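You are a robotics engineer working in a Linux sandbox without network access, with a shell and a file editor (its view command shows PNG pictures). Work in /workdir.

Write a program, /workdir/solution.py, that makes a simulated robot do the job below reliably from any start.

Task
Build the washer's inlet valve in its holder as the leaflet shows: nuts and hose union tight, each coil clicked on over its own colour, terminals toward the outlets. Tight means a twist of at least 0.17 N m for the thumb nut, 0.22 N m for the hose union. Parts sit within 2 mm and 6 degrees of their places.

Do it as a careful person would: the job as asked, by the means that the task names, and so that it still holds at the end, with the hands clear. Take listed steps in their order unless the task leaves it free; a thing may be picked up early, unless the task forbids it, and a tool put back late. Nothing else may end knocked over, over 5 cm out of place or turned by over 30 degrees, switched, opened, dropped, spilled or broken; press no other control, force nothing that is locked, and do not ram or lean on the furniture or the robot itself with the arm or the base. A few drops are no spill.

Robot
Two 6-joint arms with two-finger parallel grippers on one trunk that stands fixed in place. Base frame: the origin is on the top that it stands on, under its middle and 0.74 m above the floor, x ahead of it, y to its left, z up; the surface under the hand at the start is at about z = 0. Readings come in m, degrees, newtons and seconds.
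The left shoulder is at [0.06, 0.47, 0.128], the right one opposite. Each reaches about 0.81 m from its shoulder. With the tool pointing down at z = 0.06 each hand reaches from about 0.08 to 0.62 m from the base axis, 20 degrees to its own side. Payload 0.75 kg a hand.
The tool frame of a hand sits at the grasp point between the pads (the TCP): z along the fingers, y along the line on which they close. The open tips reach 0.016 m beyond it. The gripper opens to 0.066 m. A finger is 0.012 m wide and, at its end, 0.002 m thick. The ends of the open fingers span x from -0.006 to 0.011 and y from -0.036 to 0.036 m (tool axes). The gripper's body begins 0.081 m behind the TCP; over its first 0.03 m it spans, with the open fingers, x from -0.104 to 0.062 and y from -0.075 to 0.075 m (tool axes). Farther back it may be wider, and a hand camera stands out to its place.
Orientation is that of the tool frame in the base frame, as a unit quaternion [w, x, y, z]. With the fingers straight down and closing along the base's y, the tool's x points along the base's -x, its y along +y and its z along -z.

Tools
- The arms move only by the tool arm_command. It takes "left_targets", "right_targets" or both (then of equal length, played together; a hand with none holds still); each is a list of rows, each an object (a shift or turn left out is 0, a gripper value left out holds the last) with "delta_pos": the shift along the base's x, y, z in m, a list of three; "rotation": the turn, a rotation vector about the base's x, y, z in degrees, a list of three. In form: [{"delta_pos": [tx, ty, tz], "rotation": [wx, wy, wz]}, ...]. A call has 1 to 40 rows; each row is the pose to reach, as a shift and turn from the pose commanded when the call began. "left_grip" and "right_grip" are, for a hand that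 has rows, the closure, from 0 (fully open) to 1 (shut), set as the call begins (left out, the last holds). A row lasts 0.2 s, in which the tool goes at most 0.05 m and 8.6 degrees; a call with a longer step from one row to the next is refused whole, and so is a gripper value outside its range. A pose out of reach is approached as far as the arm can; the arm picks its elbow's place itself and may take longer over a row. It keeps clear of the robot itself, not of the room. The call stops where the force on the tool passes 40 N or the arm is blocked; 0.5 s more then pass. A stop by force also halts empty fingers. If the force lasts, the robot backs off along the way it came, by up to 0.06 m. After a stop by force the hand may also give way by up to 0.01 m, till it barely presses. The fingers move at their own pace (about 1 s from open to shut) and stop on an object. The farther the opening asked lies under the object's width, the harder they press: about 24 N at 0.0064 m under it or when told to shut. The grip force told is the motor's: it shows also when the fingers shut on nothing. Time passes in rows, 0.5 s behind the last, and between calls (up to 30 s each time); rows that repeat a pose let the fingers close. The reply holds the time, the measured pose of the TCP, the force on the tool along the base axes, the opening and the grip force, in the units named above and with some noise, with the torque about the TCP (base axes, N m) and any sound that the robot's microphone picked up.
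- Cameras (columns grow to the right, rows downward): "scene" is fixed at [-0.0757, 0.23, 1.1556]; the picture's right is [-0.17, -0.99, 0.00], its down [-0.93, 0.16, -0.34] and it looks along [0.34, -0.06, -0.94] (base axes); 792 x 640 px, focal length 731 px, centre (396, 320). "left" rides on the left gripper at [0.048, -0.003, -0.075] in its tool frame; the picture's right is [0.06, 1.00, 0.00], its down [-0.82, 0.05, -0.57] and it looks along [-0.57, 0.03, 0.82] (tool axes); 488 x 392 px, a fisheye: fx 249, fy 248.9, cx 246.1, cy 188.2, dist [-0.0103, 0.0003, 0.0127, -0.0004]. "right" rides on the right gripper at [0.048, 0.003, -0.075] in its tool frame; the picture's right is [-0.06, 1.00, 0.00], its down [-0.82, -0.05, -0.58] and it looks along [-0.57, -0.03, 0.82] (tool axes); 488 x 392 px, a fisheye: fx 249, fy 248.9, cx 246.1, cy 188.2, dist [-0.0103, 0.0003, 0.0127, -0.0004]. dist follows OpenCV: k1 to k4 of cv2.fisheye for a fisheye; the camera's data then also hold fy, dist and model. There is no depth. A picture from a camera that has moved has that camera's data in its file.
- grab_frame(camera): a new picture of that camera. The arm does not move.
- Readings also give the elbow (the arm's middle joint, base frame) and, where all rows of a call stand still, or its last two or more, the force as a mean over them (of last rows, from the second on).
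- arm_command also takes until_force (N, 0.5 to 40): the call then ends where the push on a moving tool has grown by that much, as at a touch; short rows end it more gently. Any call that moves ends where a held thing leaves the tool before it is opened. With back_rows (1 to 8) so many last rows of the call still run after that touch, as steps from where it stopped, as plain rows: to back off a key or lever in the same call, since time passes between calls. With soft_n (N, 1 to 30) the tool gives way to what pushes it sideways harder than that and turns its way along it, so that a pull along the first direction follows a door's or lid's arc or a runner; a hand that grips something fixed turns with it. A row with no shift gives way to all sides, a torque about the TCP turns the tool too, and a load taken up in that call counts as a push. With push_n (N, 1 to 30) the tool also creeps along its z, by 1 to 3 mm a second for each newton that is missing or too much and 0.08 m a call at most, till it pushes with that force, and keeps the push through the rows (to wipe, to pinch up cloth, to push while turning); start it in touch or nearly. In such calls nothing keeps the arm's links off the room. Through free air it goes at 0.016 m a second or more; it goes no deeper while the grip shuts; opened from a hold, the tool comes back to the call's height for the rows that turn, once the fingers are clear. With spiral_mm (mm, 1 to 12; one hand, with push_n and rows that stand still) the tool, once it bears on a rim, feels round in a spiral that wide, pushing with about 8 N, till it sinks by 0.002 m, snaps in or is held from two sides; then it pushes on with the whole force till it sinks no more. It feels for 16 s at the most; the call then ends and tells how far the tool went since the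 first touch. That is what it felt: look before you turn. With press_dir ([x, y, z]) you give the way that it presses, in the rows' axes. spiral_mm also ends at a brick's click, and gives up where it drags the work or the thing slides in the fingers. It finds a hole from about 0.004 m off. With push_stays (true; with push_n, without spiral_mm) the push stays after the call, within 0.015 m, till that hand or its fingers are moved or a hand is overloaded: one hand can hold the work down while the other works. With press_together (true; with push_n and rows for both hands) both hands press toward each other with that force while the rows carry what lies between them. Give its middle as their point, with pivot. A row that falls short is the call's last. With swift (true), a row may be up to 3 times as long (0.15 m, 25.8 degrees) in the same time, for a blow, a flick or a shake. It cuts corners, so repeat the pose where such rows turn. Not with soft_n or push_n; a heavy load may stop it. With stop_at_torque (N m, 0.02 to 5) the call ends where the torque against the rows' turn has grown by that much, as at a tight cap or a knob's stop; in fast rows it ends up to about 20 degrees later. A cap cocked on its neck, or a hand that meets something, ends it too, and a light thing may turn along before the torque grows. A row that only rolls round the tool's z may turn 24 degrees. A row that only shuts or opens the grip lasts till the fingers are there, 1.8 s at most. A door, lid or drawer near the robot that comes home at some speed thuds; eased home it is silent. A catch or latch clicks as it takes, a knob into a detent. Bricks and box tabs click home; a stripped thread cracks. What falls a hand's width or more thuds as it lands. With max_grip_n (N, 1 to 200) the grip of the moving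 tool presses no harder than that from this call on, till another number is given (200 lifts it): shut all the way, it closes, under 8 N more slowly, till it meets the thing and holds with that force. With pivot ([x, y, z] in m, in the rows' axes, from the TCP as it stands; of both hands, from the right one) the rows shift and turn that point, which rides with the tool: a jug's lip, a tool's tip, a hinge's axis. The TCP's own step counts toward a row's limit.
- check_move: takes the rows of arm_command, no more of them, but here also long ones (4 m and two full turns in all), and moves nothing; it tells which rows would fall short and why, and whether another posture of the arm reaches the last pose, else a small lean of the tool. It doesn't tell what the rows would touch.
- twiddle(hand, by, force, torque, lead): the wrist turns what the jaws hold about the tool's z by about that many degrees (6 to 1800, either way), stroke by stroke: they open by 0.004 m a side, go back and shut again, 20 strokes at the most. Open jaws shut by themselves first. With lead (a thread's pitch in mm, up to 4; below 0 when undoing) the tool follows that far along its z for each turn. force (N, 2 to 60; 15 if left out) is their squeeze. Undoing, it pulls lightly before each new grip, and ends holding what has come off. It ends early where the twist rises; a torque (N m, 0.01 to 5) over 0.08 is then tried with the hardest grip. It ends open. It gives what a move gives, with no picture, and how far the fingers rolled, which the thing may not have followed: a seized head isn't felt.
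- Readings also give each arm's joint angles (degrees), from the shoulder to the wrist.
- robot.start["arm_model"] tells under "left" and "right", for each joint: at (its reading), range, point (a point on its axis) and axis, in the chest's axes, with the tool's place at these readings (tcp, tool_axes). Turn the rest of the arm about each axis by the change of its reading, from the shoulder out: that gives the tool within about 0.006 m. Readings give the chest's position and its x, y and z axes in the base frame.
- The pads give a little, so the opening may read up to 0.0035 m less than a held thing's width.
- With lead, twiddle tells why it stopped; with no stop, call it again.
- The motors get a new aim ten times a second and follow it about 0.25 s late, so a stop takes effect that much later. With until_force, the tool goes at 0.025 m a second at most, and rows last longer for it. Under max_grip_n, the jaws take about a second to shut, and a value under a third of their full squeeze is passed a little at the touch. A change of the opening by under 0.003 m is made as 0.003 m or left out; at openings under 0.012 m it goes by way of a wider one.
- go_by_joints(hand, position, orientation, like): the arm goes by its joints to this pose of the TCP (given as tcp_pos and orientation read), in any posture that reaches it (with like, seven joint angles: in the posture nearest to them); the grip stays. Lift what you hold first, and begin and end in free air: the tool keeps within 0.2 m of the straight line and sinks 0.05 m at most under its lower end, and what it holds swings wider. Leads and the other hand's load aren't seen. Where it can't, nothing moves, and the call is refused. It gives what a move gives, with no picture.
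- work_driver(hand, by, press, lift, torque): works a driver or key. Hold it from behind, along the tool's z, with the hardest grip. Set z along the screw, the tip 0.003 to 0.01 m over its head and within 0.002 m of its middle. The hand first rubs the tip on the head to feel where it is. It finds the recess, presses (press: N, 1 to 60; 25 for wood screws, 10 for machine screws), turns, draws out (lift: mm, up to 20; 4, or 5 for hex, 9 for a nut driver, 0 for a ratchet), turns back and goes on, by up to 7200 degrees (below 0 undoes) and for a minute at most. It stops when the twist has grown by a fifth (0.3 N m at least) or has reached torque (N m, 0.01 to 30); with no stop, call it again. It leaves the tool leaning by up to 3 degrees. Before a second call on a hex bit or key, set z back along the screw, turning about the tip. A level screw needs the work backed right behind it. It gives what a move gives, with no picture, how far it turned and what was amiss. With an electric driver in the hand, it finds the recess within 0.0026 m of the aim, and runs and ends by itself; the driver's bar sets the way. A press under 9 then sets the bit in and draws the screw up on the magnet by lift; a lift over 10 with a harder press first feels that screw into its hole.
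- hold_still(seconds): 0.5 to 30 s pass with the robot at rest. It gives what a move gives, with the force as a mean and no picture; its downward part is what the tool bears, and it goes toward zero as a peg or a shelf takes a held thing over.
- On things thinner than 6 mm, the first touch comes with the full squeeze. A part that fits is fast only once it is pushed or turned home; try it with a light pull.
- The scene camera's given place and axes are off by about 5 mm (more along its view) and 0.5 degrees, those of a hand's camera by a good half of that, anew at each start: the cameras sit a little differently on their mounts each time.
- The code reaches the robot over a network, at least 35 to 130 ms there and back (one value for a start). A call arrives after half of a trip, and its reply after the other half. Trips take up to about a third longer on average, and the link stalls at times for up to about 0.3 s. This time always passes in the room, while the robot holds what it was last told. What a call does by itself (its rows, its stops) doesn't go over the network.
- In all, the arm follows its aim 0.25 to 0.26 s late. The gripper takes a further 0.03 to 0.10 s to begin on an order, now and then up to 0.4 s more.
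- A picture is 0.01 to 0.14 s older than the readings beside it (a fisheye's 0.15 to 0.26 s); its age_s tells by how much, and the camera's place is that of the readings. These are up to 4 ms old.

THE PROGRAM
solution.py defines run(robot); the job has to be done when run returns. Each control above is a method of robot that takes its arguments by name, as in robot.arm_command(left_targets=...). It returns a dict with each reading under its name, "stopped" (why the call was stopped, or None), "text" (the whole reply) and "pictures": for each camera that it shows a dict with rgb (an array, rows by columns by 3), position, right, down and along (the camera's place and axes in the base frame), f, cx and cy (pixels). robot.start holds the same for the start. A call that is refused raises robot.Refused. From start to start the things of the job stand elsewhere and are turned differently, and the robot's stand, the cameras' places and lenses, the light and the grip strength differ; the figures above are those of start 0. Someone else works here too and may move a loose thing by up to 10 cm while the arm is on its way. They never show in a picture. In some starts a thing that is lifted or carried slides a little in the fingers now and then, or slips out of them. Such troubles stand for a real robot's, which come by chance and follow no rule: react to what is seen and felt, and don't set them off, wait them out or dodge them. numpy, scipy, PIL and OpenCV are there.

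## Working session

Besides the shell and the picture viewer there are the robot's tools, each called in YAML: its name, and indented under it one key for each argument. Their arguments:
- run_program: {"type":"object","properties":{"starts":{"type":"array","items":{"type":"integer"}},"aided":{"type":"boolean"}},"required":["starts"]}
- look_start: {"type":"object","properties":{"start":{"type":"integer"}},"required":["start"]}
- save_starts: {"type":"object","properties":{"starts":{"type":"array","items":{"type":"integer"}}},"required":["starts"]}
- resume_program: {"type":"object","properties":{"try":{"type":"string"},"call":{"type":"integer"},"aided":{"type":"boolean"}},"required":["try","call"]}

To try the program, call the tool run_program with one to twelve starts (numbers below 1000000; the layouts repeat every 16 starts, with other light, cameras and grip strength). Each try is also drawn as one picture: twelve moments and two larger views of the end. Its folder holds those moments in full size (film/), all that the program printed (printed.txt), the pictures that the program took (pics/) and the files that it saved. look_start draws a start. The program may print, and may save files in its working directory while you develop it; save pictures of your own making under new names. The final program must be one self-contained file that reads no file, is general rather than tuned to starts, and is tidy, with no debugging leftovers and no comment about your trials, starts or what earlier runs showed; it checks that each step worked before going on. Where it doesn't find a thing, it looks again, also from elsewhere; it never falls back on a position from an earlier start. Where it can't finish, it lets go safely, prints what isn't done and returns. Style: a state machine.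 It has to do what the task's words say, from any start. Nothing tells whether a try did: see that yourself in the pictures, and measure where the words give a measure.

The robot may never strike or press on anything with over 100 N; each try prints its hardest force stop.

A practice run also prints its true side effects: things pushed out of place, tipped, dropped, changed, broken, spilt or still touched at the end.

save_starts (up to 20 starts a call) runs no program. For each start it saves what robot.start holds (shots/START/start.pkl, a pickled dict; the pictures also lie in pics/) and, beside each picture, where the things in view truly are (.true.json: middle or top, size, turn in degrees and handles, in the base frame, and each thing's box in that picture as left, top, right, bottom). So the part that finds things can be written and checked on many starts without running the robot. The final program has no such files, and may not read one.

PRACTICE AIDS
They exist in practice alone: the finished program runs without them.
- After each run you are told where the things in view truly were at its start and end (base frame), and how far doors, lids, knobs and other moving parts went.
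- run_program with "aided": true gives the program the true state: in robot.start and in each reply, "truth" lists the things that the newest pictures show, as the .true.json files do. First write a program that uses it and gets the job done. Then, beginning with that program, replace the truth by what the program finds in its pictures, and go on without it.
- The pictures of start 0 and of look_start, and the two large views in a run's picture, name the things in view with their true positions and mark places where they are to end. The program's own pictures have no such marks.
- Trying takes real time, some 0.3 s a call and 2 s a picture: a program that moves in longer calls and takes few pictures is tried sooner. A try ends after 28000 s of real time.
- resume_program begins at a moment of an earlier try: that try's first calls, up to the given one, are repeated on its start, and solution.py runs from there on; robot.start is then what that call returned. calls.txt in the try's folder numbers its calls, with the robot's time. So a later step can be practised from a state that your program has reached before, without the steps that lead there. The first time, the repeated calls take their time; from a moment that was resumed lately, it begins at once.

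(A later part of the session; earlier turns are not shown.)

```bash
cd /workdir; cat src/a_head.py src/b_shapes.py src/c_view.py src/d_arm.py
```

```text
"""Builds the washer's inlet valve in its holder."""
import copy
import re
from functools import cached_property
from itertools import product

import cv2
import numpy as np
from scipy.spatial.transform import Rotation

MM = 1e-3
DEG = np.pi / 180
EX, EY, EZ = np.eye(3)


# ---------------------------------------------------------------- geometry

def turn(vector):
    """Rotation matrix of a rotation vector in radians."""
    return cv2.Rodrigues(np.asarray(vector, float))[0]


def turn_vector(matrix):
    return Rotation.from_matrix(matrix).as_rotvec()


def squared_up(matrix):
    u, _, v = np.linalg.svd(matrix)
    return u @ v


def unit(vector):
    return vector / np.linalg.norm(vector, axis=-1, keepdims=True)


def wrapped(angle, period=2 * np.pi):
    return (angle + period / 2) % period - period / 2


class Pose:
    """A place and its axes; a @ b chains poses, a(points) maps points out of the frame."""

    def __init__(self, p=(0, 0, 0), R=None):
        self.p = np.array(p, float)
        self.R = np.eye(3) if R is None else np.array(R, float)

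    def __matmul__(self, other):
        return Pose(self.p + self.R @ other.p, self.R @ other.R)

    def __call__(self, points):
        return np.asarray(points) @ self.R.T + self.p

    @property
    def inverse(self):
        return Pose(-self.R.T @ self.p, self.R.T)

    @property
    def yaw(self):
        return np.arctan2(self.R[1, 0], self.R[0, 0])

    @property
    def tilt(self):
        return np.arccos(np.clip(self.R[2, 2], -1, 1))

    def moved(self, shift=(0, 0, 0), rotation=(0, 0, 0)):
        """Shifted, and turned about its own origin, along the outer axes."""
        return Pose(self.p + shift, turn(rotation) @ self.R)

    def raised(self, height):
        return Pose(self.p + height * EZ, self.R)

    def way_to(self, other):
        return np.r_[other.p - self.p, turn_vector(other.R @ self.R.T)]


def upright(x, y, z=0.0, yaw=0.0):
    return Pose((x, y, z), turn(yaw * EZ))


# ---------------------------------------------------------------- shapes (given in mm)

class Ring:
    """A level circle that hides nothing, such as the rim of a hole."""

    def __init__(self, radius, z, x=0.0, y=0.0):
        self.radius, self.centre = radius * MM, np.array([x, y, z]) * MM
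        self.corners = [self.centre]

    def edges(self, eye, step):
        return circle_points(self.centre, self.radius, EX, EY, step)

    def hides(self, eye, points):
        return np.zeros(len(points), bool)

    def distance(self, points):
        return np.full(len(points), np.inf)


class Box:
    """A block, with its upright edges rounded off by corner; rims names the faces that show level edges."""

    def __init__(self, xs, ys, zs, corner=0.0, rims=(0, 1)):
        self.low, self.high = np.sort(np.array([xs, ys, zs]) * MM, axis=1).T
        self.corner, self.rims = corner * MM, rims
        self.corners = list(product(*zip(self.low, self.high)))

    def edges(self, eye, step):
        (x0, y0, z0), (x1, y1, z1), trim = self.low, self.high, self.corner
        ends = [] if trim else [((x, y, z0), (x, y, z1)) for x in (x0, x1) for y in (y0, y1)]
        for z in np.array([z0, z1])[list(self.rims)]:
            ends += [((x0 + trim, y, z), (x1 - trim, y, z)) for y in (y0, y1)]
            ends += [((x, y0 + trim, z), (x, y1 - trim, z)) for x in (x0, x1)]
        return joined([line_points(np.array(start), np.array(end), step) for start, end in ends])

    def hides(self, eye, points):
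        ray = points - eye + 1e-12
        a, b = (self.low + SKIN - eye) / ray, (self.high - SKIN - eye) / ray
        enter, leave = np.minimum(a, b).max(1), np.maximum(a, b).min(1)
        return (enter < leave) & (enter < 1) & (leave > 0)

    def distance(self, points):
        return signed_distance(np.maximum(self.low - points, points - self.high))


class Rod:
    """A cylinder along z (or along y, at height y then); rims names the ends that show an edge."""

    def __init__(self, radius, span, x=0.0, y=0.0, rims=(0, 1), along_y=False, sides=True):
        self.radius, self.span, self.rims, self.sides = radius * MM, np.array(span) * MM, rims, sides
        self.u, self.v, self.axis = (EX, EZ, EY) if along_y else (EX, EY, EZ)
        self.foot = (x * self.u + y * self.v) * MM
        self.corners = joined(self.rim(end, 3 * MM) for end in (0, 1))[0]

    def rim(self, end, step):
        return circle_points(self.foot + self.span[end] * self.axis, self.radius, self.u, self.v, step)

    def edges(self, eye, step):
        found = [self.rim(end, step) for end in self.rims]
        a, b = (eye - self.foot) @ self.u, (eye - self.foot) @ self.v
        if self.sides and np.hypot(a, b) > 1.5 * self.radius:
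            spread = np.arccos(self.radius / np.hypot(a, b))
            for angle in np.arctan2(b, a) + np.array([-spread, spread]):
                side = self.foot + self.radius * (np.cos(angle) * self.u + np.sin(angle) * self.v)
                found.append(line_points(side + self.span[0] * self.axis, side + self.span[1] * self.axis, step))
        return joined(found)

    def hides(self, eye, points):
        axes = np.array([self.u, self.v, self.axis]).T
        start, ray = (eye - self.foot) @ axes, (points - eye) @ axes + 1e-12
        a, b = (ray[:, :2] ** 2).sum(1), ray[:, :2] @ start[:2]
        root = b * b - a * (start[:2] @ start[:2] - (self.radius - SKIN) ** 2)
        half = np.sqrt(np.maximum(root, 0))
        low, high = (self.span.min() + SKIN - start[2]) / ray[:, 2], (self.span.max() - SKIN - start[2]) / ray[:, 2]
        enter = np.maximum((-b - half) / a, np.minimum(low, high))
        leave = np.minimum((-b + half) / a, np.maximum(low, high))
        return (root > 0) & (enter < leave) & (enter < 1) & (leave > 0)

    def distance(self, points):
        u, v, along = np.array([self.u, self.v, self.axis]) @ (points - self.foot).T
        return signed_distance(np.c_[np.hypot(u, v) - self.radius, np.maximum(self.span[0] - along, along - self.span[1])])


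SKIN = 0.05 * MM


def signed_distance(beyond):
    return np.linalg.norm(np.maximum(beyond, 0), axis=1) + np.minimum(beyond.max(1), 0)


def joined(pairs):
    pairs = list(pairs) + [(np.zeros((0, 3)), np.zeros((0, 3)))]
    return np.vstack([pair[0] for pair in pairs]), np.vstack([pair[1] for pair in pairs])


def line_points(start, end, step):
    count = max(1, int(np.linalg.norm(end - start) / step + 0.377))
    share = (np.arange(count)[:, None] + 0.5) / count
    return start + share * (end - start), np.tile(unit(end - start), (count, 1))


def circle_points(centre, radius, u, v, step):
    count = max(12, int(2 * np.pi * radius / step))
    angle = np.arange(count)[:, None] * 2 * np.pi / count
    return centre + radius * (np.cos(angle) * u + np.sin(angle) * v), np.cos(angle) * v - np.sin(angle) * u


def hidden(shape, eye, points):
    """Which points (in the shape's frame) the shape hides from the eye."""
    mask = np.zeros(len(points), bool)
    for piece in shape:
        mask |= piece.hides(eye, points)
    return mask


# ---------------------------------------------------------------- pictures

def camera_pose(picture):
    return Pose(picture["position"], squared_up(np.array([picture["right"], picture["down"], picture["along"]]).T))


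class Lens:
    """Maps between a fisheye's pixels and rays in the camera's frame."""

    def __init__(self, picture):
        self.focal = np.array([picture["f"], picture["fy"]])
        self.centre = np.array([picture["cx"], picture["cy"]])
        self.dist = [float(k) for k in picture["dist"]]

    def stretch(self, angle):
        k, t = self.dist, angle * angle
        return 1 + t * (k[0] + t * (k[1] + t * (k[2] + t * k[3])))

    def pixels(self, points):
        off = np.hypot(points[..., 0], points[..., 1]) + 1e-12
        angle = np.minimum(np.arctan2(off, points[..., 2]), 1.5)
        return points[..., :2] * (angle * self.stretch(angle) / off)[..., None] * self.focal + self.centre

    def rays(self, pixels):
        flat = (np.asarray(pixels, float) - self.centre) / self.focal
        off = np.linalg.norm(flat, axis=-1, keepdims=True) + 1e-12
        angle = off
        for _ in range(8):
            angle = off / self.stretch(angle)
        return np.concatenate([flat * np.sin(angle) / off, np.cos(angle)], -1)


FINGER = ([(-0.6, 0, 16.5), (7.9, 0, 16.5), (7.9, 1.2, 16.5), (15.5, 23, -28), (15.5, 60, -28), (0, 70, -90),
           (-40, 0, -110), (-26.5, 6, -56), (-7, 0.3, -2)],
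          [(27.5, 5.5, -46), (29.5, 21, -49), (27, 26, -56), (0, 50, -90), (0, 5.5, -90)])     # outlines, in mm


class View:
    """A picture of a hand's camera, with the arm's readings at that time."""

    def __init__(self, picture, arm):
        self.arm, self.joints, self.opening = arm, arm.joints, arm.opening
        self.lens, self.rgb = Lens(picture), picture["rgb"]
        self.place()

    def place(self):
        """Works out where the camera truly was, by the arm's present calibration."""
        self.tool = self.arm.chain.pose(self.joints)
        self.pose = self.tool @ self.arm.mount
        self.__dict__.pop("clear", None)

    @cached_property
    def image(self):
        return cv2.GaussianBlur(self.rgb.astype(np.float32), (0, 0), 0.6)

    @cached_property
    def clear(self):
        """1 where neither a finger nor the lens's rim hides the scene."""
        mask = np.zeros(self.rgb.shape[:2], np.uint8)
        cv2.circle(mask, tuple(int(c) for c in self.lens.centre), int(1.04 * self.lens.focal[0]), 1, -1)
        for outline in FINGER:
            corners = np.array(outline) * MM + (0, self.opening / 2, 0)
            points = np.vstack([line_points(a, b, 3 * MM)[0] for a, b in zip(corners, np.roll(corners, -1, 0))])
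            for side in (-1, 1):
                pixels = self.lens.pixels(self.arm.mount.inverse(points * (1, side, 1)))
                cv2.fillPoly(mask, [pixels.round().astype(np.int32)], 0)
        return cv2.erode(mask, np.ones((7, 7)), borderValue=0).astype(np.float32)

    def pixels(self, points):
        return self.lens.pixels((np.asarray(points) - self.pose.p) @ self.pose.R)


def sample(image, pixels, how=cv2.INTER_LINEAR):
    """An image's values at a table of pixels (rows by columns by 2)."""
    return cv2.remap(image, pixels.astype(np.float32), None, how)


# ---------------------------------------------------------------- arms

class Trouble(Exception):
    """A step did not work out."""


class OutOfReach(Trouble):
    pass


POINTING_DOWN = np.diag([-1.0, 1.0, -1.0])


def hand_axes(yaw, pitch=0.0):
    """Fingers down with the camera looking along the heading yaw; pitch swings the tips that way."""
    return turn(yaw * EZ) @ turn(-pitch * EY) @ POINTING_DOWN


def heading_and_lean(axes):
    swing = np.cross(-EZ, axes[:, 2])
    lean = swing / np.sinc(np.arccos(np.clip(-axes[2, 2], -1, 1)) / np.pi)
    return Pose(R=turn(-lean) @ axes @ POINTING_DOWN).yaw, lean


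def as_row(way):
    return {"delta_pos": way[:3].tolist(), "rotation": np.degrees(way[3:]).tolist()}


class Chain:
    """The kinematics of an arm's six moving joints."""

    def __init__(self, model, chest):
        self.used = [i for i, (low, high) in enumerate(model["range"]) if high > low]
        self.start = np.radians(model["at"])[self.used]
        self.limits = np.radians(model["range"])[self.used]
        self.points = chest(np.array(model["point"])[self.used])
        self.axes = unit(np.array(model["axis"], float)[self.used]) @ chest.R.T
        self.tool = chest @ Pose(model["tcp"], squared_up(np.array(model["tool_axes"]).T))
        self.screw = np.sign(self.axes[5] @ self.tool.R[:, 2])      # the way in which the last joint drives a screw in
        self.points[5], self.axes[5] = self.tool.p, self.screw * self.tool.R[:, 2]

    def corrected(self, offsets, shift, lean):
        """The same arm with its joints reading low by offsets, and its foot shifted and leaning."""
        shoulder = Pose(self.points[1])
        foot = shoulder.moved(shift, lean) @ shoulder.inverse
        other = copy.copy(self)
        other.start, other.points = self.start - offsets, foot(self.points)
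        other.axes, other.tool = self.axes @ foot.R.T, foot @ self.tool
        return other

    def links(self, joints):
        moved, points, axes = Pose(), [], []
        for point, axis, angle in zip(self.points, self.axes, joints - self.start):
            points.append(moved(point))
            axes.append(moved.R @ axis)
            rotation = turn(axis * angle)
            moved = moved @ Pose(point - rotation @ point, rotation)
        return moved @ self.tool, np.array(points), np.array(axes)

    def pose(self, joints):
        return self.links(joints)[0]

    def jacobian(self, joints, held=Pose()):
        tool, points, axes = self.links(joints)
        pose = tool @ held
        return pose, np.vstack([np.cross(axes, pose.p - points).T, axes.T])

    def solve(self, goal, joints):
        for _ in range(25):
            pose, jacobian = self.jacobian(joints)
            way = pose.way_to(goal)
            if np.abs(way).max() < 1e-6:
                return joints
            step = np.linalg.solve(jacobian.T @ jacobian + 1e-7 * np.eye(6), jacobian.T @ way)
            joints = joints + step * min(1, 0.3 / np.abs(step).max())
        raise OutOfReach("a pose is out of reach")


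class Arm:
    """One arm. Poses are true ones: the joints' offsets and friction are allowed for here."""

    BAND = np.array([0.22, 0.62, 0.36, 0.28, 0.33, 0.28]) * DEG     # lead at which friction lets a joint go
    SAG = np.array([[0, 1.85, 1.2, 2, 2, 0], [0, 1, 0, 0, 0, 0]]) * DEG     # per metre of the hand's and elbow's lever
    WIDEST = 0.066
    ELBOW = np.array([20, 165]) * DEG

    def __init__(self, robot, side):
        start = robot.start
        self.robot, self.side = robot, side
        chest = Pose(start["chest position"], np.array(start["chest axes"]).T)
        self.chain = self.told = Chain(start["arm_model"][side], chest)
        self.shoulder = self.told.points[1]
        self.wrist = self.told.tool.inverse(self.told.points[4]) * EZ       # in the tool's frame
        straight = np.r_[self.told.start[:2], self.ELBOW[0], self.told.start[3:]]
        self.stretch = np.linalg.norm(self.told.pose(straight)(self.wrist) - self.shoulder)
        self.clicked = False
        self.read(start)
        self.mount = self.told_mount = self.pose.inverse @ camera_pose(start["pictures"][side])
        self.resync()
        self.aim = self.told.solve(Pose(self.told.pose(self.aim).p, POINTING_DOWN), self.aim)

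    def read(self, reply):
        """Takes the joint angles that agree best with all of the readings."""
        joints = np.radians(reply[self.side + "_joint angles"])[self.chain.used]
        w, x, y, z = reply[self.side + "_orientation"]
        told = Pose(reply[self.side + "_tcp_pos"], Rotation.from_quat([x, y, z, w]).as_matrix())
        pose, jacobian = self.told.jacobian(joints)
        weights = np.repeat([1 / (0.06 * MM), 1 / (0.06 * DEG)], 3)
        system = np.vstack([jacobian * weights[:, None], np.eye(6) / (0.035 * DEG)])
        self.joints = joints + np.linalg.lstsq(system, np.r_[pose.way_to(told) * weights, np.zeros(6)], rcond=None)[0]
        self.opening, self.squeeze, self.force, self.torque = (
            reply[self.side + name] for name in ("_opening", "_grasp_force", "_wrist_force", "_torque"))
        self.clicked |= bool(re.search("heard:.*(snap|click)", reply["text"]))
        self.reply = reply

    def resync(self):
        """Takes the commanded pose to be the one that holds the arm where it is."""
        self.extra = np.zeros(6)            # what the joints need hereabouts besides their sag
        self.aim = self.resting(self.joints)

    def resting(self, joints):
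        """The aim at which the arm rests at these readings, with no load on its friction."""
        tool, points, axes = self.told.links(joints)
        hand, elbow = ((np.cross(weight - points, EZ) * axes).sum(1) for weight in (tool(-0.1 * EZ), points[2]))
        return joints + hand * self.SAG[0] + elbow * self.SAG[1] + np.clip(self.extra, -1.6 * DEG, 1.6 * DEG)

    @property
    def pose(self):
        return self.chain.pose(self.joints)

    def azimuth(self, point):
        return np.arctan2(point[1] - self.shoulder[1], point[0] - self.shoulder[0])

    def radius(self, point):
        return np.hypot(*(point[:2] - self.shoulder[:2]))

    def view(self):
        """A picture of the hand's camera, taken once the arm has come to rest."""
        self.wait()
        return View(self.robot.grab_frame(camera=self.side)["pictures"][self.side], self)

    def grip(self, opening):
        """Brings the fingers to an opening, or onto what lies between them."""
        self.send([self.aim] * 2, opening)

    def relax(self, opening=None):
        """Stops pushing, and only then opens."""
        self.send(list(np.linspace(self.aim, self.resting(self.joints), 4)[1:]))
        if opening:
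            self.grip(opening)

    def wait(self, seconds=0.5):
        self.read(self.robot.hold_still(seconds=seconds))

    def send(self, aims, opening=None, **options):
        """Plays these joint aims as rows; tells whether they ran to their end."""
        for first in range(0, len(aims), 40):
            commanded = self.told.pose(self.aim)
            ways = [commanded.way_to(self.told.pose(aim)) for aim in aims[first:first + 40]]
            options[self.side + "_targets"] = [as_row(way) for way in ways]
            if opening is not None:
                options[self.side + "_grip"] = float(np.clip(1 - opening / self.WIDEST, 0, 1))
            self.read(self.robot.arm_command(**options))
            self.aim = aims[first + len(ways) - 1]
            if self.reply["stopped"] or "out of reach" in self.reply["text"]:
                self.resync()
                return False
        return True

    def polar(self, pose):
        heading, lean = heading_and_lean(pose.R)
        azimuth = self.azimuth(pose.p)
        return np.r_[self.radius(pose.p), azimuth, pose.p[2], wrapped(heading - azimuth), turn(-azimuth * EZ) @ lean]

    def unpolar(self, values):
        radius, azimuth, z, heading = values[:4]
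        swing = turn(azimuth * EZ)
        place = np.r_[(self.shoulder + radius * swing[:, 0])[:2], z]
        return Pose(place, swing @ turn(values[4:]) @ hand_axes(heading))

    def plan(self, goals, pace=0.035):
        """Joint readings, one a row, on a way round the shoulder through these poses."""
        joints, last, path = self.joints, self.pose, []
        for goal in goals:
            a, b = self.polar(last), self.polar(goal)
            length = np.linalg.norm([b[0] - a[0], max(a[0], b[0]) * (b[1] - a[1]), b[2] - a[2]])
            swing = abs(b[1] - a[1] + b[3] - a[3]) + np.linalg.norm(b[4:] - a[4:]) + 0.5 * abs(b[1] - a[1])
            count = int(max(length / pace, swing / (6.5 * DEG))) + 1
            for share in np.arange(1, count + 1) / count:
                joints = self.chain.solve(self.unpolar(a + share * (b - a)), joints)
                path.append(joints)
            path += [joints] * (goal is not goals[-1])      # a pause keeps the arm from cutting the corner
            last = goal
        if not self.allows(np.array(path), DEG):
            raise OutOfReach("a pose is beyond the joints' range")

    def posture(self, pose):
        """The joint readings at a pose, or None where it is out of reach."""
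        joints = self.chain.start
        if np.linalg.norm(pose(self.wrist) - self.shoulder) > self.stretch:
            return None
        a, b = self.polar(self.chain.pose(joints)), self.polar(pose)
        try:
            for share in (0.5, 1):
                joints = self.chain.solve(self.unpolar(a + share * (b - a)), joints)
        except OutOfReach:
            return None
        return joints if self.allows(joints, 6 * DEG) else None

    def way_up(self, pose, height):
        """Poses from this one up to a height: straight up as far as the arm reaches, then drawing in."""
        place, way = self.polar(pose), []
        for z in np.linspace(place[2], max(height, place[2]), 7)[1:]:
            below, place = place, np.r_[place[:2], z, place[3:]]
            for _ in range(int((z - below[2]) / (3 * MM))):
                if self.posture(self.unpolar(place)) is None:
                    place[0] += 3 * MM * np.sign(0.4 - place[0])
            if place[0] != below[0] and not way:
                way.append(below)
        return [self.unpolar(values) for values in way + [place]]

    def allows(self, joints, margin):
        low, high = self.chain.limits.T.copy()
        low[2], high[2] = self.ELBOW
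        return bool(((joints > low + margin) & (joints < high - margin)).all())

    def clear_rows(self, aims):
        """Asks the robot how many of these aims the arm can follow without meeting the robot itself."""
        commanded = self.told.pose(self.aim)
        rows = [as_row(commanded.way_to(self.told.pose(aim))) for aim in aims]
        short = re.search(r"fall short: rows? (\d+)", self.robot.check_move(**{self.side + "_targets": rows})["text"])
        return int(short[1]) - 2 if short else len(aims)

    def move(self, *goals, pace=0.035, opening=None, free=True):
        """Goes through these poses. free tells that nothing is touched, so that the arm can learn from its miss."""
        path = self.plan(goals, pace)
        before = path[-2] if len(path) > 1 else self.joints
        path = np.vstack([path[:-1], before + np.outer([0.6, 0.88, 1], path[-1] - before)])
        recent = path - np.vstack([np.tile(self.joints, (4, 1)), path])[:len(path)]
        way = np.clip(recent / (0.15 * DEG), -1, 1)
        self.extra *= np.exp(-np.linalg.norm((path[-1] - self.joints)[:5]) / (25 * DEG))
        aims = [self.resting(joints) + lead for joints, lead in zip(path, way * self.BAND)]
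        if not self.send(aims + [aims[-1], self.resting(path[-1])], opening):
            raise Trouble("the %s arm was stopped: %s" % (self.side, self.reply["stopped"] or "out of reach"))
        if free:
            short = (path[-1] - self.joints) * (np.abs(way[-1]) > 0.9)
            self.extra, self.aim = self.extra + 0.6 * short, self.aim - 0.2 * short

    def rolled(self, to, pace):
        """Aims that turn the last joint alone to an angle, which counts the way that drives a screw in."""
        goal = np.r_[self.aim[:5], self.chain.screw * to]
        return list(np.linspace(self.aim, goal, int(abs(goal[5] - self.aim[5]) / pace) + 2)[1:])

    def roll_range(self):
        """The angles between which the open hand can roll where it is."""
        self.send(self.rolled(0, 22 * DEG))
        ends = []
        for end in (-160 * DEG, 160 * DEG):
            aims = [self.aim] + self.rolled(end, 10 * DEG)
            ends.append(self.chain.screw * aims[max(self.clear_rows(aims[1:]), 0)][5])
        return ends

    def twist(self, to, pace, torque):
        """Rolls toward an angle; tells whether it met that torque on the way."""
        if self.send(self.rolled(to, pace), stop_at_torque=torque):
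            return False
        if "torque" not in str(self.reply["stopped"]):
            raise Trouble("the %s hand was stopped: %s" % (self.side, self.reply["stopped"]))
        return True

    def nudge(self, change):
        """Shifts some joints by a little, while friction keeps the others where they are."""
        before, way = self.joints, np.sign(change)
        rest = self.resting(before + change)
        self.send([rest + way * self.BAND / 2] * 2 + [rest])
        short = way * (before + change - self.joints)
        stuck = way * (self.joints - before) < 0.025 * DEG
        self.extra += way * np.where(stuck, np.maximum(0.5 * short, 0) + 0.07 * DEG, 0.5 * short)

    def dip(self, depth):
        """Lowers the hand by the shoulder alone, so that the other joints keep their places; it presses but lightly."""
        goal = self.joints - depth / self.chain.jacobian(self.joints)[1][2, 1] * np.eye(6)[1]
        way = np.sign(goal - self.joints)
        for more in (0.1 * DEG, 0.55 * DEG):
            short = way @ (goal - self.joints)
            if short > 0.2 * DEG:
                peak = self.resting(goal) + way * (self.BAND + more)
                self.send([peak - way * short * share for share in (0.6, 0.3, 0, 0)] + [peak - way * self.BAND])

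    def bear_down(self, depth):
        """Aims the shoulder so far past its friction that the hand presses lightly, and follows down by that depth."""
        change = -depth / self.chain.jacobian(self.joints)[1][2, 1]
        shoulder = self.resting(self.joints)[1] + change + np.sign(change) * self.BAND[1]
        self.send([np.r_[self.aim[0], shoulder, self.aim[2:]]])

    def push(self, pose, force):
        """Presses the tool down on a pose, harder and harder, till something clicks or it bears that force."""
        for lead in np.arange(pose.p[2] - self.pose.p[2] + 4 * MM, 2 * MM * force, 3 * MM):
            aim = self.resting(self.chain.solve(pose.raised(-lead), self.joints))
            if not self.send([aim] * 2) or self.clicked or self.force[2] > force:
                break
        self.relax()

    def settle(self, goal, held=Pose(), side=0.6 * MM, height=1.0 * MM, yaw=1.0 * DEG, above=0.0):
        """Nudges till the frame held (in the tool's) lies about that near the goal, or else that far above it, on the
        arc along which the shoulder alone will lower it there."""
        scale = np.diag(1 / np.array([side, side, height, 0.9 * DEG, 0.9 * DEG, yaw]))
        for attempt in range(18):
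            pose, jacobian = self.chain.jacobian(self.joints, held)
            arc = jacobian[:, 1] / jacobian[2, 1] * (above > 0)
            scale[:2, 2] = -arc[:2] / side
            error = scale @ (pose.way_to(goal) + above * arc)
            self.tries = attempt  # DEV
            if max(np.hypot(*error[:2]), abs(error[2]), np.hypot(*error[3:5]), abs(error[5])) < 1 + attempt / 20:
                break
            self.nudge(fewest_joints(scale @ jacobian, error))


def fewest_joints(jacobian, error):
    """A small joint change that brings a scaled error well under one, moving as few joints as it can."""
    def best(chosen):
        part = jacobian[:, chosen]
        change = np.zeros(6)
        change[chosen] = np.linalg.solve(part.T @ part + np.eye(len(chosen)) / (2 * DEG) ** 2, part.T @ error)
        return np.linalg.norm(error - jacobian @ change), change

    chosen = list(range(6))
    while len(chosen) > 1:
        fewer = min(([j for j in chosen if j != drop] for drop in chosen), key=lambda rest: best(rest)[0])
        if best(fewer)[0] > 0.75:
            break
        chosen = fewer
    return best(chosen)[1]
```

```bash
cd /workdir; cat src/e_calib.py src/f_kinds.py src/g_see.py
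```

```text
# ---------------------------------------------------------------- calibration on the table's texture

CELL = 0.7 * MM
PATCH = 20


def table_colour(views):
    """The table fills most of the views, so its colour is their usual one."""
    return np.median(np.vstack([view.image[::4, ::4][view.clear[::4, ::4] > 0] for view in views]), 0)


def table_mask(view):
    """1 at the pixels that show the bare table, in light or shade."""
    red, green, blue = np.moveaxis(np.log((view.image + 3) / view.arm.table_colour), 2, 0)
    tint = np.log(view.arm.table_colour[2] / view.arm.table_colour[0])
    bare = (blue - red > -0.55 * tint) & (blue - red < 0.6) & (blue - green < 0.35) & (blue - green > -0.15) & (blue > -0.8)
    return bare.astype(np.float32)


class TableMap:
    """The table's fine texture in a view, as seen from straight above on a grid that all views share."""

    SIZE = 640

    def __init__(self, view):
        middle = view.pose.p + 0.3 * view.pose.p[2] * view.pose.R[:, 2]
        self.corner = np.round(middle[:2] / CELL).astype(int) - self.SIZE // 2
        x, y = np.meshgrid(*(CELL * (self.corner[:, None] + np.arange(self.SIZE))), indexing="ij")
        points = np.stack([x, y, 0 * x], -1)
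        pixels = view.pixels(points)
        bare = cv2.erode(table_mask(view), np.ones((7, 7))) * view.clear
        sharp = ((points - view.pose.p) ** 2).sum(2) < 0.45 * view.pose.p[2]
        valid = ((sample(bare, pixels) > 0.99) & sharp).astype(np.float32)
        shade = sample(np.log(view.image.sum(2) + 1), pixels) * valid
        fine, coarse = (cv2.GaussianBlur(shade, (0, 0), s) / (cv2.GaussianBlur(valid, (0, 0), s) + 1e-6)
                        for s in (1.2, 5))
        self.texture = (fine - coarse) * valid
        self.cover = cv2.blur(valid, (2 * PATCH + 1,) * 2) > 0.97

    def covers(self, cell, margin):
        i, j = cell - self.corner
        return min(i, j) >= margin and max(i, j) < self.SIZE - margin and self.cover[i, j]

    def patch(self, cell, half):
        i, j = cell - self.corner
        return self.texture[i - half:i + half + 1, j - half:j + half + 1]


def peak_offset(before, at, after):
    return 0.5 * (before - after) / np.minimum(before - 2 * at + after, -1e-9)


def match_table(views, search):
    """Pairs of views, and their pairs of rays, that show the same spot of the table."""
    maps, pairs, rays = [TableMap(view) for view in views], [], []
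    low, high = np.min([m.corner for m in maps], 0), np.max([m.corner for m in maps], 0) + TableMap.SIZE
    for cell in np.stack(np.meshgrid(*map(np.arange, low, high, (30, 30))), -1).reshape(-1, 2):
        seen = [k for k, m in enumerate(maps) if m.covers(cell, PATCH + search)]
        if len(seen) < 2:
            continue
        spot = np.r_[cell * CELL, 0]
        a = min(seen, key=lambda k: np.linalg.norm(views[k].pose.p - spot))
        for b in seen:
            if b == a:
                continue
            score = cv2.matchTemplate(maps[b].patch(cell, PATCH + search), maps[a].patch(cell, PATCH),
                                      cv2.TM_CCOEFF_NORMED)
            i, j = np.unravel_index(score.argmax(), score.shape)
            if score[i, j] > 0.55 and 0 < min(i, j) and max(i, j) < 2 * search:
                shift = [i + peak_offset(*score[i - 1:i + 2, j]), j + peak_offset(*score[i, j - 1:j + 2]), search]
                pairs.append((a, b))
                rays.append((views[a].pose.inverse(spot), views[b].pose.inverse(spot + (np.array(shift) - search) * CELL)))
    return np.array(pairs), unit(np.array(rays).reshape(-1, 2, 3))


def match_equations(poses, pairs, rays, scale):
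    """Normal equations for small moves of the cameras that bring matched rays together, and the misses in pixels."""
    places, axes = np.array([pose.p for pose in poses]), np.array([pose.R for pose in poses])

    def misses(moves):
        p = [places[pairs[:, k]] + moves[6 * k:6 * k + 3] for k in (0, 1)]
        R = [(turn(moves[6 * k + 3:6 * k + 6]) @ axes)[pairs[:, k]] for k in (0, 1)]
        ray = np.einsum("nij,nj->ni", R[0], rays[:, 0])
        spots = p[0] - ray * (p[0][:, 2:] / ray[:, 2:])
        return 250 * (unit(np.einsum("nji,nj->ni", R[1], spots - p[1])) - rays[:, 1])

    miss = misses(np.zeros(12))
    slopes = np.stack([(misses(1e-6 * e) - miss) / 1e-6 for e in np.eye(12)], -1)
    jacobian = np.zeros((len(pairs), 3, len(poses), 6))
    for k in (0, 1):
        jacobian[np.arange(len(pairs)), :, pairs[:, k]] = slopes[..., 6 * k:6 * k + 6]
    jacobian, size = jacobian.reshape(miss.size, -1), np.linalg.norm(miss, axis=1)
    weighted = jacobian.T / np.repeat(0.3 ** 2 * (1 + (size / scale) ** 2), 3)
    return weighted @ jacobian, weighted @ miss.ravel(), size


ARM_ERRORS = np.r_[[2 * DEG] * 6, [2 * MM] * 3, [0.3 * DEG] * 2, [3 * MM] * 3, [0.3 * DEG] * 3]
READING_ERRORS = np.repeat([0.15 * MM, 0.05 * DEG], 3)


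def with_errors(arm, errors):
    """The chain and the camera's mount under errors of the joints, of the foot and of the mount."""
    chain = arm.told.corrected(errors[:6], errors[6:9], np.r_[errors[9:11], 0])
    return chain, arm.told_mount.moved(errors[11:14], errors[14:])


def calibrate(arms, views):
    """Corrects the arms' chains and mounts so that all views agree; returns each arm's count of good matches."""
    for arm in arms:
        arm.table_colour = table_colour([view for view in views if view.arm is arm])
    count = len(ARM_ERRORS)
    owner = np.array([arms.index(view.arm) for view in views])
    spread = np.r_[np.tile(ARM_ERRORS, len(arms)), np.tile(READING_ERRORS, len(views))]
    values = np.zeros(len(spread))
    errors, wobble = values[:count * len(arms)].reshape(-1, count), values[count * len(arms):].reshape(-1, 6)

    def cameras(change):
        settings = [with_errors(arm, own + change) for arm, own in zip(arms, errors)]
        return [settings[k][0].pose(view.joints) @ settings[k][1] for view, k in zip(views, owner)]

    for search, noise in ((48, 1.5), (10, 0.7), (4, 0.4)):
        pairs, rays = match_table(views, search)
        if len(pairs) < 30:
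            return [0] * len(arms)
        poses = cameras(0)
        effect = np.zeros((len(views), 6, len(arms), count))
        for column, change in enumerate(1e-6 * np.eye(count)):
            effect[np.arange(len(views)), :, owner, column] = [a.way_to(b) / 1e-6 for a, b in zip(poses, cameras(change))]
        effect = np.hstack([effect.reshape(wobble.size, -1), np.eye(wobble.size)])
        for scale in np.geomspace(search / 2, noise, 10):
            poses = [pose.moved(way[:3], way[3:]) for pose, way in zip(cameras(0), wobble)]
            normal, pull, size = match_equations(poses, pairs, rays, scale)
            values -= np.linalg.solve(effect.T @ normal @ effect + np.diag(spread ** -2),
                                      effect.T @ pull + values / spread ** 2)
        for arm, own in zip(arms, errors):
            arm.chain, arm.mount = with_errors(arm, own)
        for view in views:
            view.place()
    calibrate.info = errors, wobble, size  # DEV
    return [int(((size < 1) & (owner[pairs] == k).all(1)).sum()) for k in range(len(arms))]


# ---------------------------------------------------------------- the things of the job

class Kind:
    """A kind of thing: its shape, spots (mm) that show its colour, and the turns (degrees) by which it may fall over."""

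    def __init__(self, name, shape, spots, period=0, step=1.5, falls=()):
        self.name, self.shape, self.spots = name, shape, np.array(spots, float) * MM
        self.period = period * DEG          # the turn after which it looks the same; 0 if round
        self.step, self.scale = step * MM, np.ones(3)
        self.corners = np.vstack([piece.corners for piece in shape])
        self.radius, self.height = np.hypot(*self.corners[:, :2].T).max(), self.corners[:, 2].max()
        self.stances = [Pose()] + [self.grounded(self.centred(turn(fall * DEG))) for fall in falls]

    def centred(self, axes, place=np.zeros(3)):
        """Its pose when it is turned so and has its middle at that place."""
        return Pose(place - axes[:, 2] * self.height / 2, axes)

    def flipped(self, pose):
        """That pose with top and bottom changing places."""
        return pose @ Pose(self.height * EZ, turn(np.pi * EY))

    def grounded(self, pose):
        """That pose, brought up or down till it touches the table."""
        return pose.raised(-pose(self.corners)[:, 2].min())

    def squashed(self, share):
        """The same kind, pressed together along its y to this share of its width."""
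        other = copy.copy(self)
        other.scale = np.array([1, share, 1])
        return other

    def edges(self, eye):
        """Points on the edges that it shows to the eye, and the edges' directions there."""
        eye = eye / self.scale
        points, ways = joined(piece.edges(eye, self.step) for piece in self.shape)
        shown = ~hidden(self.shape, eye, points)
        return points[shown] * self.scale, unit(ways[shown] * self.scale)

    def alike(self, pose):
        """The poses in which it looks as in this one."""
        return [pose @ upright(0, 0, 0, yaw) for yaw in np.arange(0, 359 * DEG, self.period or 15 * DEG)]


def spots_round(radius, z):
    return [(radius * np.cos(a), radius * np.sin(a), z) for a in np.arange(8) * np.pi / 4]


BORES = (-40, 0, 40)
STUDS = (-80, 80)
INLET = 62

HOLDER = Kind("holder", [Box((-118, 118), (-73, 73), (0, 11.8)), Box((-20, 20), (-71, -61), (11.8, 22))]
              + [Ring(3, 12, x, y) for x in (-100, 100) for y in (-60, 60)]
              + [Box((s * 97.7, s * 108), (-45, 15), (11.8, 24.8), rims=(1,)) for s in (-1, 1)]
              + [Box((s * 64, s * 94.7), (-15 + t * 21.5, -15 + t * 30), (11.8, 24.8), rims=(1,))
                 for s in (-1, 1) for t in (-1, 1)],
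              [(x, y, 12) for x in (-40, 0, 40) for y in (-30, 0, 30, 55)], 360, 4)
BODY = Kind("body", [Box((-94, 94), (-18, 18), (0, 23.8), 2), Box((-16, 16), (18, 77.7), (0, 17), 2),
                     Rod(13, (17, 45.1), 0, INLET, rims=(1,)), Ring(9.3, 45.1, 0, INLET)]
            + [piece for x in BORES for piece in (
                Ring(12.1, 23.8, x), Rod(6.6, (-25.5, -18), x, 8.5, rims=(0,), along_y=True),
                Rod(5.6, (-40, -25.5), x, 8.5, rims=(0,), along_y=True))]
            + [piece for x in STUDS for piece in (
                Box((x - 12, x + 12), (-12, 12), (23.8, 27.8), rims=(1,)), Rod(3, (27.8, 47.3), x, rims=(1,)))],
            [(x, y, 24) for x in (-60, -20, 20, 60) for y in (-12, 12)], 360, 2.5)
DIAPHRAGM = Kind("diaphragm", [Rod(11.5, (0, 3)), Rod(6, (3, 15.7), rims=(1,)), Ring(4, 15.7)],
                 spots_round(9.5, 3), falls=(113 * EY, 180 * EY))
RACK = Kind("rack", [Box((-85, 85), (-20, 20), (0, 14))], [(x, 13, 14) for x in (-45, 0, 45)], 180, 4)
STAND = Kind("stand", [Box((s * 54, s * 66), (-24.5, 24.5), (0, 14)) for s in (-1, 1)], [], 180, 4)
PLUNGER = Kind("plunger", [Rod(3.5, (0, 29.7))], [(0, 0, 29.7)], step=0.6, falls=(90 * EY,))
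TUBE = Kind("guide tube", [Rod(11.5, (0, 4.5), rims=(0,)), Rod(15, (4.5, 8.4)), Rod(8.65, (8.4, 41), rims=(1,))],
            spots_round(4, 42), falls=(101 * EY, 180 * EY))
PLATE = Kind("clamp plate", [Box((-92.5, 92.5), (-16, 16), (0, 4), 5)] + [Ring(9.6, 4, x) for x in BORES]
             + [Ring(4, 4, x) for x in STUDS], [(x, y, 4) for x in (-60, -20, 20, 60) for y in (-9, 9)], 180, 2.5)
NUT = Kind("thumb nut", [Rod(6.9, (0, 3.4), rims=(0,)), Rod(10.9, (3.4, 13.8)), Ring(3, 13.8), Ring(3.6, 0)],
           spots_round(7, 14), falls=(90 * EY, 180 * EY))
STRAINER = Kind("strainer", [Rod(8.6, (0, 13), rims=(0,)), Rod(12, (13, 15.3)), Rod(6, (15.3, 27), rims=(1,)),
                             Ring(3.6, 27)], spots_round(9.5, 15.3), falls=(75 * EY, 117 * EY, 180 * EY))
SEAL = Kind("seal", [Rod(11, (0, 0.9), rims=(), sides=False), Rod(11.9, (0.9, 4.8)), Ring(6.9, 4.8)], spots_round(9.5, 5))
UNION = Kind("hose union", [Rod(17.5, (0, 19)), Rod(8.5, (19, 42.3), rims=(1,)), Ring(6.6, 42.3), Ring(13.5, 0)],
             spots_round(14, 19), falls=(90 * EY, 111 * EY, 180 * EY))
COIL = Kind("coil", [Box((-15.1, 15.1), (-15.1, 15.1), (0, 26.1), 4), Ring(9.1, 26.1), Ring(9.1, 0),
                     Box((-8.9, 8.9), (-22.8, -15), (4, 17.8))]
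            + [Box((s * 1.7, s * 7), (-19.5, -18.6), (17.8, 25), rims=(1,)) for s in (-1, 1)],
            spots_round(12, 26), 360, falls=(90 * EY, -90 * EY, 180 * EY, 90 * EX, -90 * EX))


class Thing:
    def __init__(self, kind, pose, support=1.0):
        self.kind, self.pose, self.support = kind, pose, support

    def hides(self, eye, points):
        inward = self.pose.inverse
        return hidden(self.kind.shape, inward(eye), inward(points))

    def distance(self, points):
        points = self.pose.inverse(points)
        return np.min([piece.distance(points) for piece in self.kind.shape], 0)

    def neighbours(self, things):
        return [other for other in things if other is not self
                and np.linalg.norm(other.pose.p - self.pose.p) < other.kind.radius + self.kind.radius + 0.05]

    @property
    def top(self):
        return self.pose(self.kind.corners)[:, 2].max()

    @property
    def bottom(self):
        return self.pose(self.kind.corners)[:, 2].min()

    @property
    def middle(self):
        return self.pose(self.kind.height / 2 * EZ)

    @property
    def fallen(self):
        return self.pose.tilt > 30 * DEG


# ---------------------------------------------------------------- finding things by their edges

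def in_sight(view, points, blockers=()):
    """The points' pixels, and which of them nothing is known to hide."""
    pixels = view.pixels(points)
    shown = sample(view.clear, pixels[None])[0] > 0.99
    for thing in blockers:
        shown &= ~thing.hides(view.pose.p, points)
    return pixels, shown


def nearest_edges(view, pixels, normals, reach):
    """How many pixels along each normal the likeliest edge lies, and how sure an edge it is (0 to 1)."""
    steps = np.arange(-reach - 1.5, reach + 1.51, 0.5)
    lines = pixels[:, None] + steps[:, None] * normals[:, None]
    along = normals[:, None, ::-1] * (1, -1)
    profile = sum(sample(view.image, lines + k * along, cv2.INTER_CUBIC) for k in (-1, 0, 1)) / 3
    slope = np.linalg.norm(profile[:, 2:] - profile[:, :-2], axis=2)
    before, at, after = slope[:, :-2], slope[:, 1:-1], slope[:, 2:]
    merit = np.sqrt(at) * (at >= before) * (at > after) * np.exp(-0.85 * (steps[2:-2] / reach) ** 2)
    best = np.arange(len(pixels)), merit.argmax(1)
    contrast = at[best] * (merit[best] > 0) / (profile[:, 2:-2].mean(2)[best] + 60)
    offsets = steps[2:-2][best[1]] + 0.5 * np.clip(peak_offset(before[best], at[best], after[best]), -1, 1)
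    return offsets, np.clip(contrast / 0.14, 0, 1) ** 2


FLAT = np.array([10 * MM, 10 * MM, 0.2 * MM, 0.1 * DEG, 0.1 * DEG, 10 * DEG])


def fit(kind, pose, views, spread=FLAT, reaches=(4, 3, 2, 1.5, 1.5), blockers=(), axes=np.eye(3)):
    """The thing near this pose whose edges lie best on those in the views; spread (along axes) holds it back."""
    both = np.kron(np.eye(2), axes)
    stiffness, guess, support = both @ np.diag(spread ** -2.0) @ both.T, pose, 0.0
    if not kind.period:
        stiffness[3:, 3:] += np.outer(pose.R[:, 2], pose.R[:, 2]) / (0.1 * DEG) ** 2
    for reach in reaches:
        normal, pull, found, sought = stiffness.copy(), stiffness @ pose.way_to(guess), 0.0, 0
        for view in views:
            points, ways = kind.edges(pose.inverse(view.pose.p))
            points, ways = pose(points), ways @ pose.R.T
            pixels, shown = in_sight(view, points, blockers)
            if shown.sum() < 6:
                continue
            points, ways, pixels = points[shown], ways[shown], pixels[shown]
            slopes = np.stack([view.pixels(points + 1e-5 * axis) - pixels for axis in np.eye(3)], 1) / 1e-5
            along = np.einsum("nk,nkc->nc", ways, slopes)
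            normals = unit(along[:, ::-1] * (1, -1) + 1e-9)
            offsets, sure = nearest_edges(view, pixels, normals, reach)
            shift = np.einsum("nkc,nc->nk", slopes, normals)
            jacobian = np.hstack([shift, np.cross(points - pose.p, shift)])
            share = np.minimum(np.linalg.norm(along, axis=1) * kind.step / 3, 1)
            weights = share * sure / (1 + (offsets / (0.3 * reach + 0.2)) ** 2) ** 2
            normal += jacobian.T @ (jacobian * weights[:, None])
            pull += jacobian.T @ (weights * offsets)
            found, sought = found + (share * sure * np.exp(-offsets ** 2)).sum(), sought + share.sum()
        way = np.linalg.solve(normal, pull)
        pose, support = pose.moved(way[:3], way[3:]), found / (sought + 5)
    return Thing(kind, pose, support)


def best_fit(kind, poses, views, spread=FLAT, **options):
    """The best of the fits that begin at each of these poses."""
    return max((fit(kind, pose, views, spread, **options) for pose in poses), key=lambda thing: thing.support)


def colour_of(thing, views, spots=None, blockers=()):
    """The usual colour at a thing's spots, in shares of the table's."""
    points = thing.pose(thing.kind.spots if spots is None else spots)
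    colours = [np.zeros((0, 3))]
    for view in views:
        pixels, shown = in_sight(view, points, blockers)
        colours.append(sample(view.image, pixels[None])[0][shown] / view.arm.table_colour)
    colours = np.vstack(colours)
    return np.median(colours, 0) if len(colours) else np.ones(3)


class EdgeMaps:
    """Level edges on which the views agree, as maps of a part of the table, one for each height asked for."""

    CELL, LAYER = 1.25 * MM, 4 * MM
    NEAR = 0.24         # how far from a camera's foot its picture is used

    def __init__(self, views, low, high):
        self.views, self.low, self.maps = views, np.array(low), {}
        self.size = np.ceil((np.array(high) - low) / self.CELL).astype(int)

    def at(self, height):
        """Edges as complex numbers whose angle is twice that of their normals."""
        level = round(height / MM)
        if level not in self.maps:
            total, weight = np.zeros(self.size, np.complex64), np.full(self.size, 1e-3, np.float32)
            for view in self.views:
                middle = (view.pose.p[:2] + 0.05 * view.pose.R[:2, 2] - self.low) / self.CELL
                first, last = (np.clip(middle + s * self.NEAR / self.CELL, 0, self.size).astype(int) for s in (-1, 1))
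                if (last - first).min() < 8:
                    continue
                x, y = np.meshgrid(*(self.low[k] + self.CELL * np.arange(first[k], last[k]) for k in (0, 1)), indexing="ij")
                points = np.stack([x, y, 0 * x + level * MM], -1)
                pixels = view.pixels(points)
                shade = np.log(sample(view.image, pixels) + 25)
                gx, gy = (cv2.Sobel(shade, -1, k, 1 - k, scale=1 / 8) for k in (0, 1))
                edges = ((gx + 1j * gy) ** 2).sum(2) / ((gx * gx + gy * gy).sum(2) + 0.07 ** 2)
                drop, squared = view.pose.p[2] - level * MM, ((points - view.pose.p) ** 2).sum(2)
                trust = sample(view.clear, pixels) * (0.15 * drop / np.maximum(squared, 0.15 * drop)) ** 2
                window = np.s_[first[0]:last[0], first[1]:last[1]]
                total[window] += trust * edges
                weight[window] += trust
            self.maps[level] = total / (weight + 0.05)
        return self.maps[level]

    def candidates(self, kind, stance, count):
        """The likeliest poses of a kind of thing that rests as in this one, each with its score."""
        pooled = 2 if kind.radius > 50 * MM else 1
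        cell = pooled * self.CELL
        points, ways = kind.edges(stance.inverse(EZ))
        points, ways = stance(points), ways @ stance.R.T
        reach = np.hypot(*points[:, :2].T).max()
        half, levels, layers = int(reach / cell) + 2, np.round(points[:, 2] / self.LAYER), []
        for level in np.unique(levels):
            chosen = (levels == level) & (np.abs(ways[:, 2]) < 0.6)
            if chosen.sum() > 2:
                edges = self.at(points[chosen, 2].mean())
                parts = [cv2.blur(part.copy(), (2 * pooled - 1,) * 2)[::pooled, ::pooled].copy() for part in (edges.real, edges.imag)]
                layers.append((points[chosen, :2] @ (1, 1j), ways[chosen, :2] @ (1j, -1), parts))
        best, best_yaw = np.zeros((2,) + layers[0][2][0].shape, np.float32)
        period = 2 * np.pi if np.sin(stance.tilt) > 0.1 else kind.period
        for yaw in np.arange(0, period or 1e-9, min(2 * cell / reach, 10 * DEG)):
            score = 0
            for places, normals, parts in layers:
                places, pattern = places * np.exp(1j * yaw) / cell, np.zeros((2 * half + 1,) * 2, np.complex64)
                cells = tuple(np.round(part).astype(int) + half for part in (places.real, places.imag))
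                np.add.at(pattern, cells, (normals * np.exp(1j * yaw)) ** 2)
                score += sum(cv2.filter2D(edges, -1, part.copy(), borderType=cv2.BORDER_CONSTANT)
                             for edges, part in zip(parts, (pattern.real, pattern.imag)))
            best_yaw[score > best] = yaw
            best = np.maximum(best, score)
        found, total = [], sum(len(layer[0]) for layer in layers)
        for _ in range(count):
            i, j = np.unravel_index(best.argmax(), best.shape)
            found.append((best[i, j] / total, upright(*(self.low + cell * np.array([i, j])), 0, best_yaw[i, j]) @ stance))
            cv2.circle(best, (int(j), int(i)), int(12 * MM / cell), -1, -1)
        return found


def best_views(kind, pose, views, count=6):
    """The views that show a thing there largest and most fully."""
    def merit(view):
        return in_sight(view, pose(kind.corners))[1].mean() ** 2 / np.linalg.norm(view.pose.p - pose.p) ** 2

    return sorted(views, key=merit, reverse=True)[:count]
```

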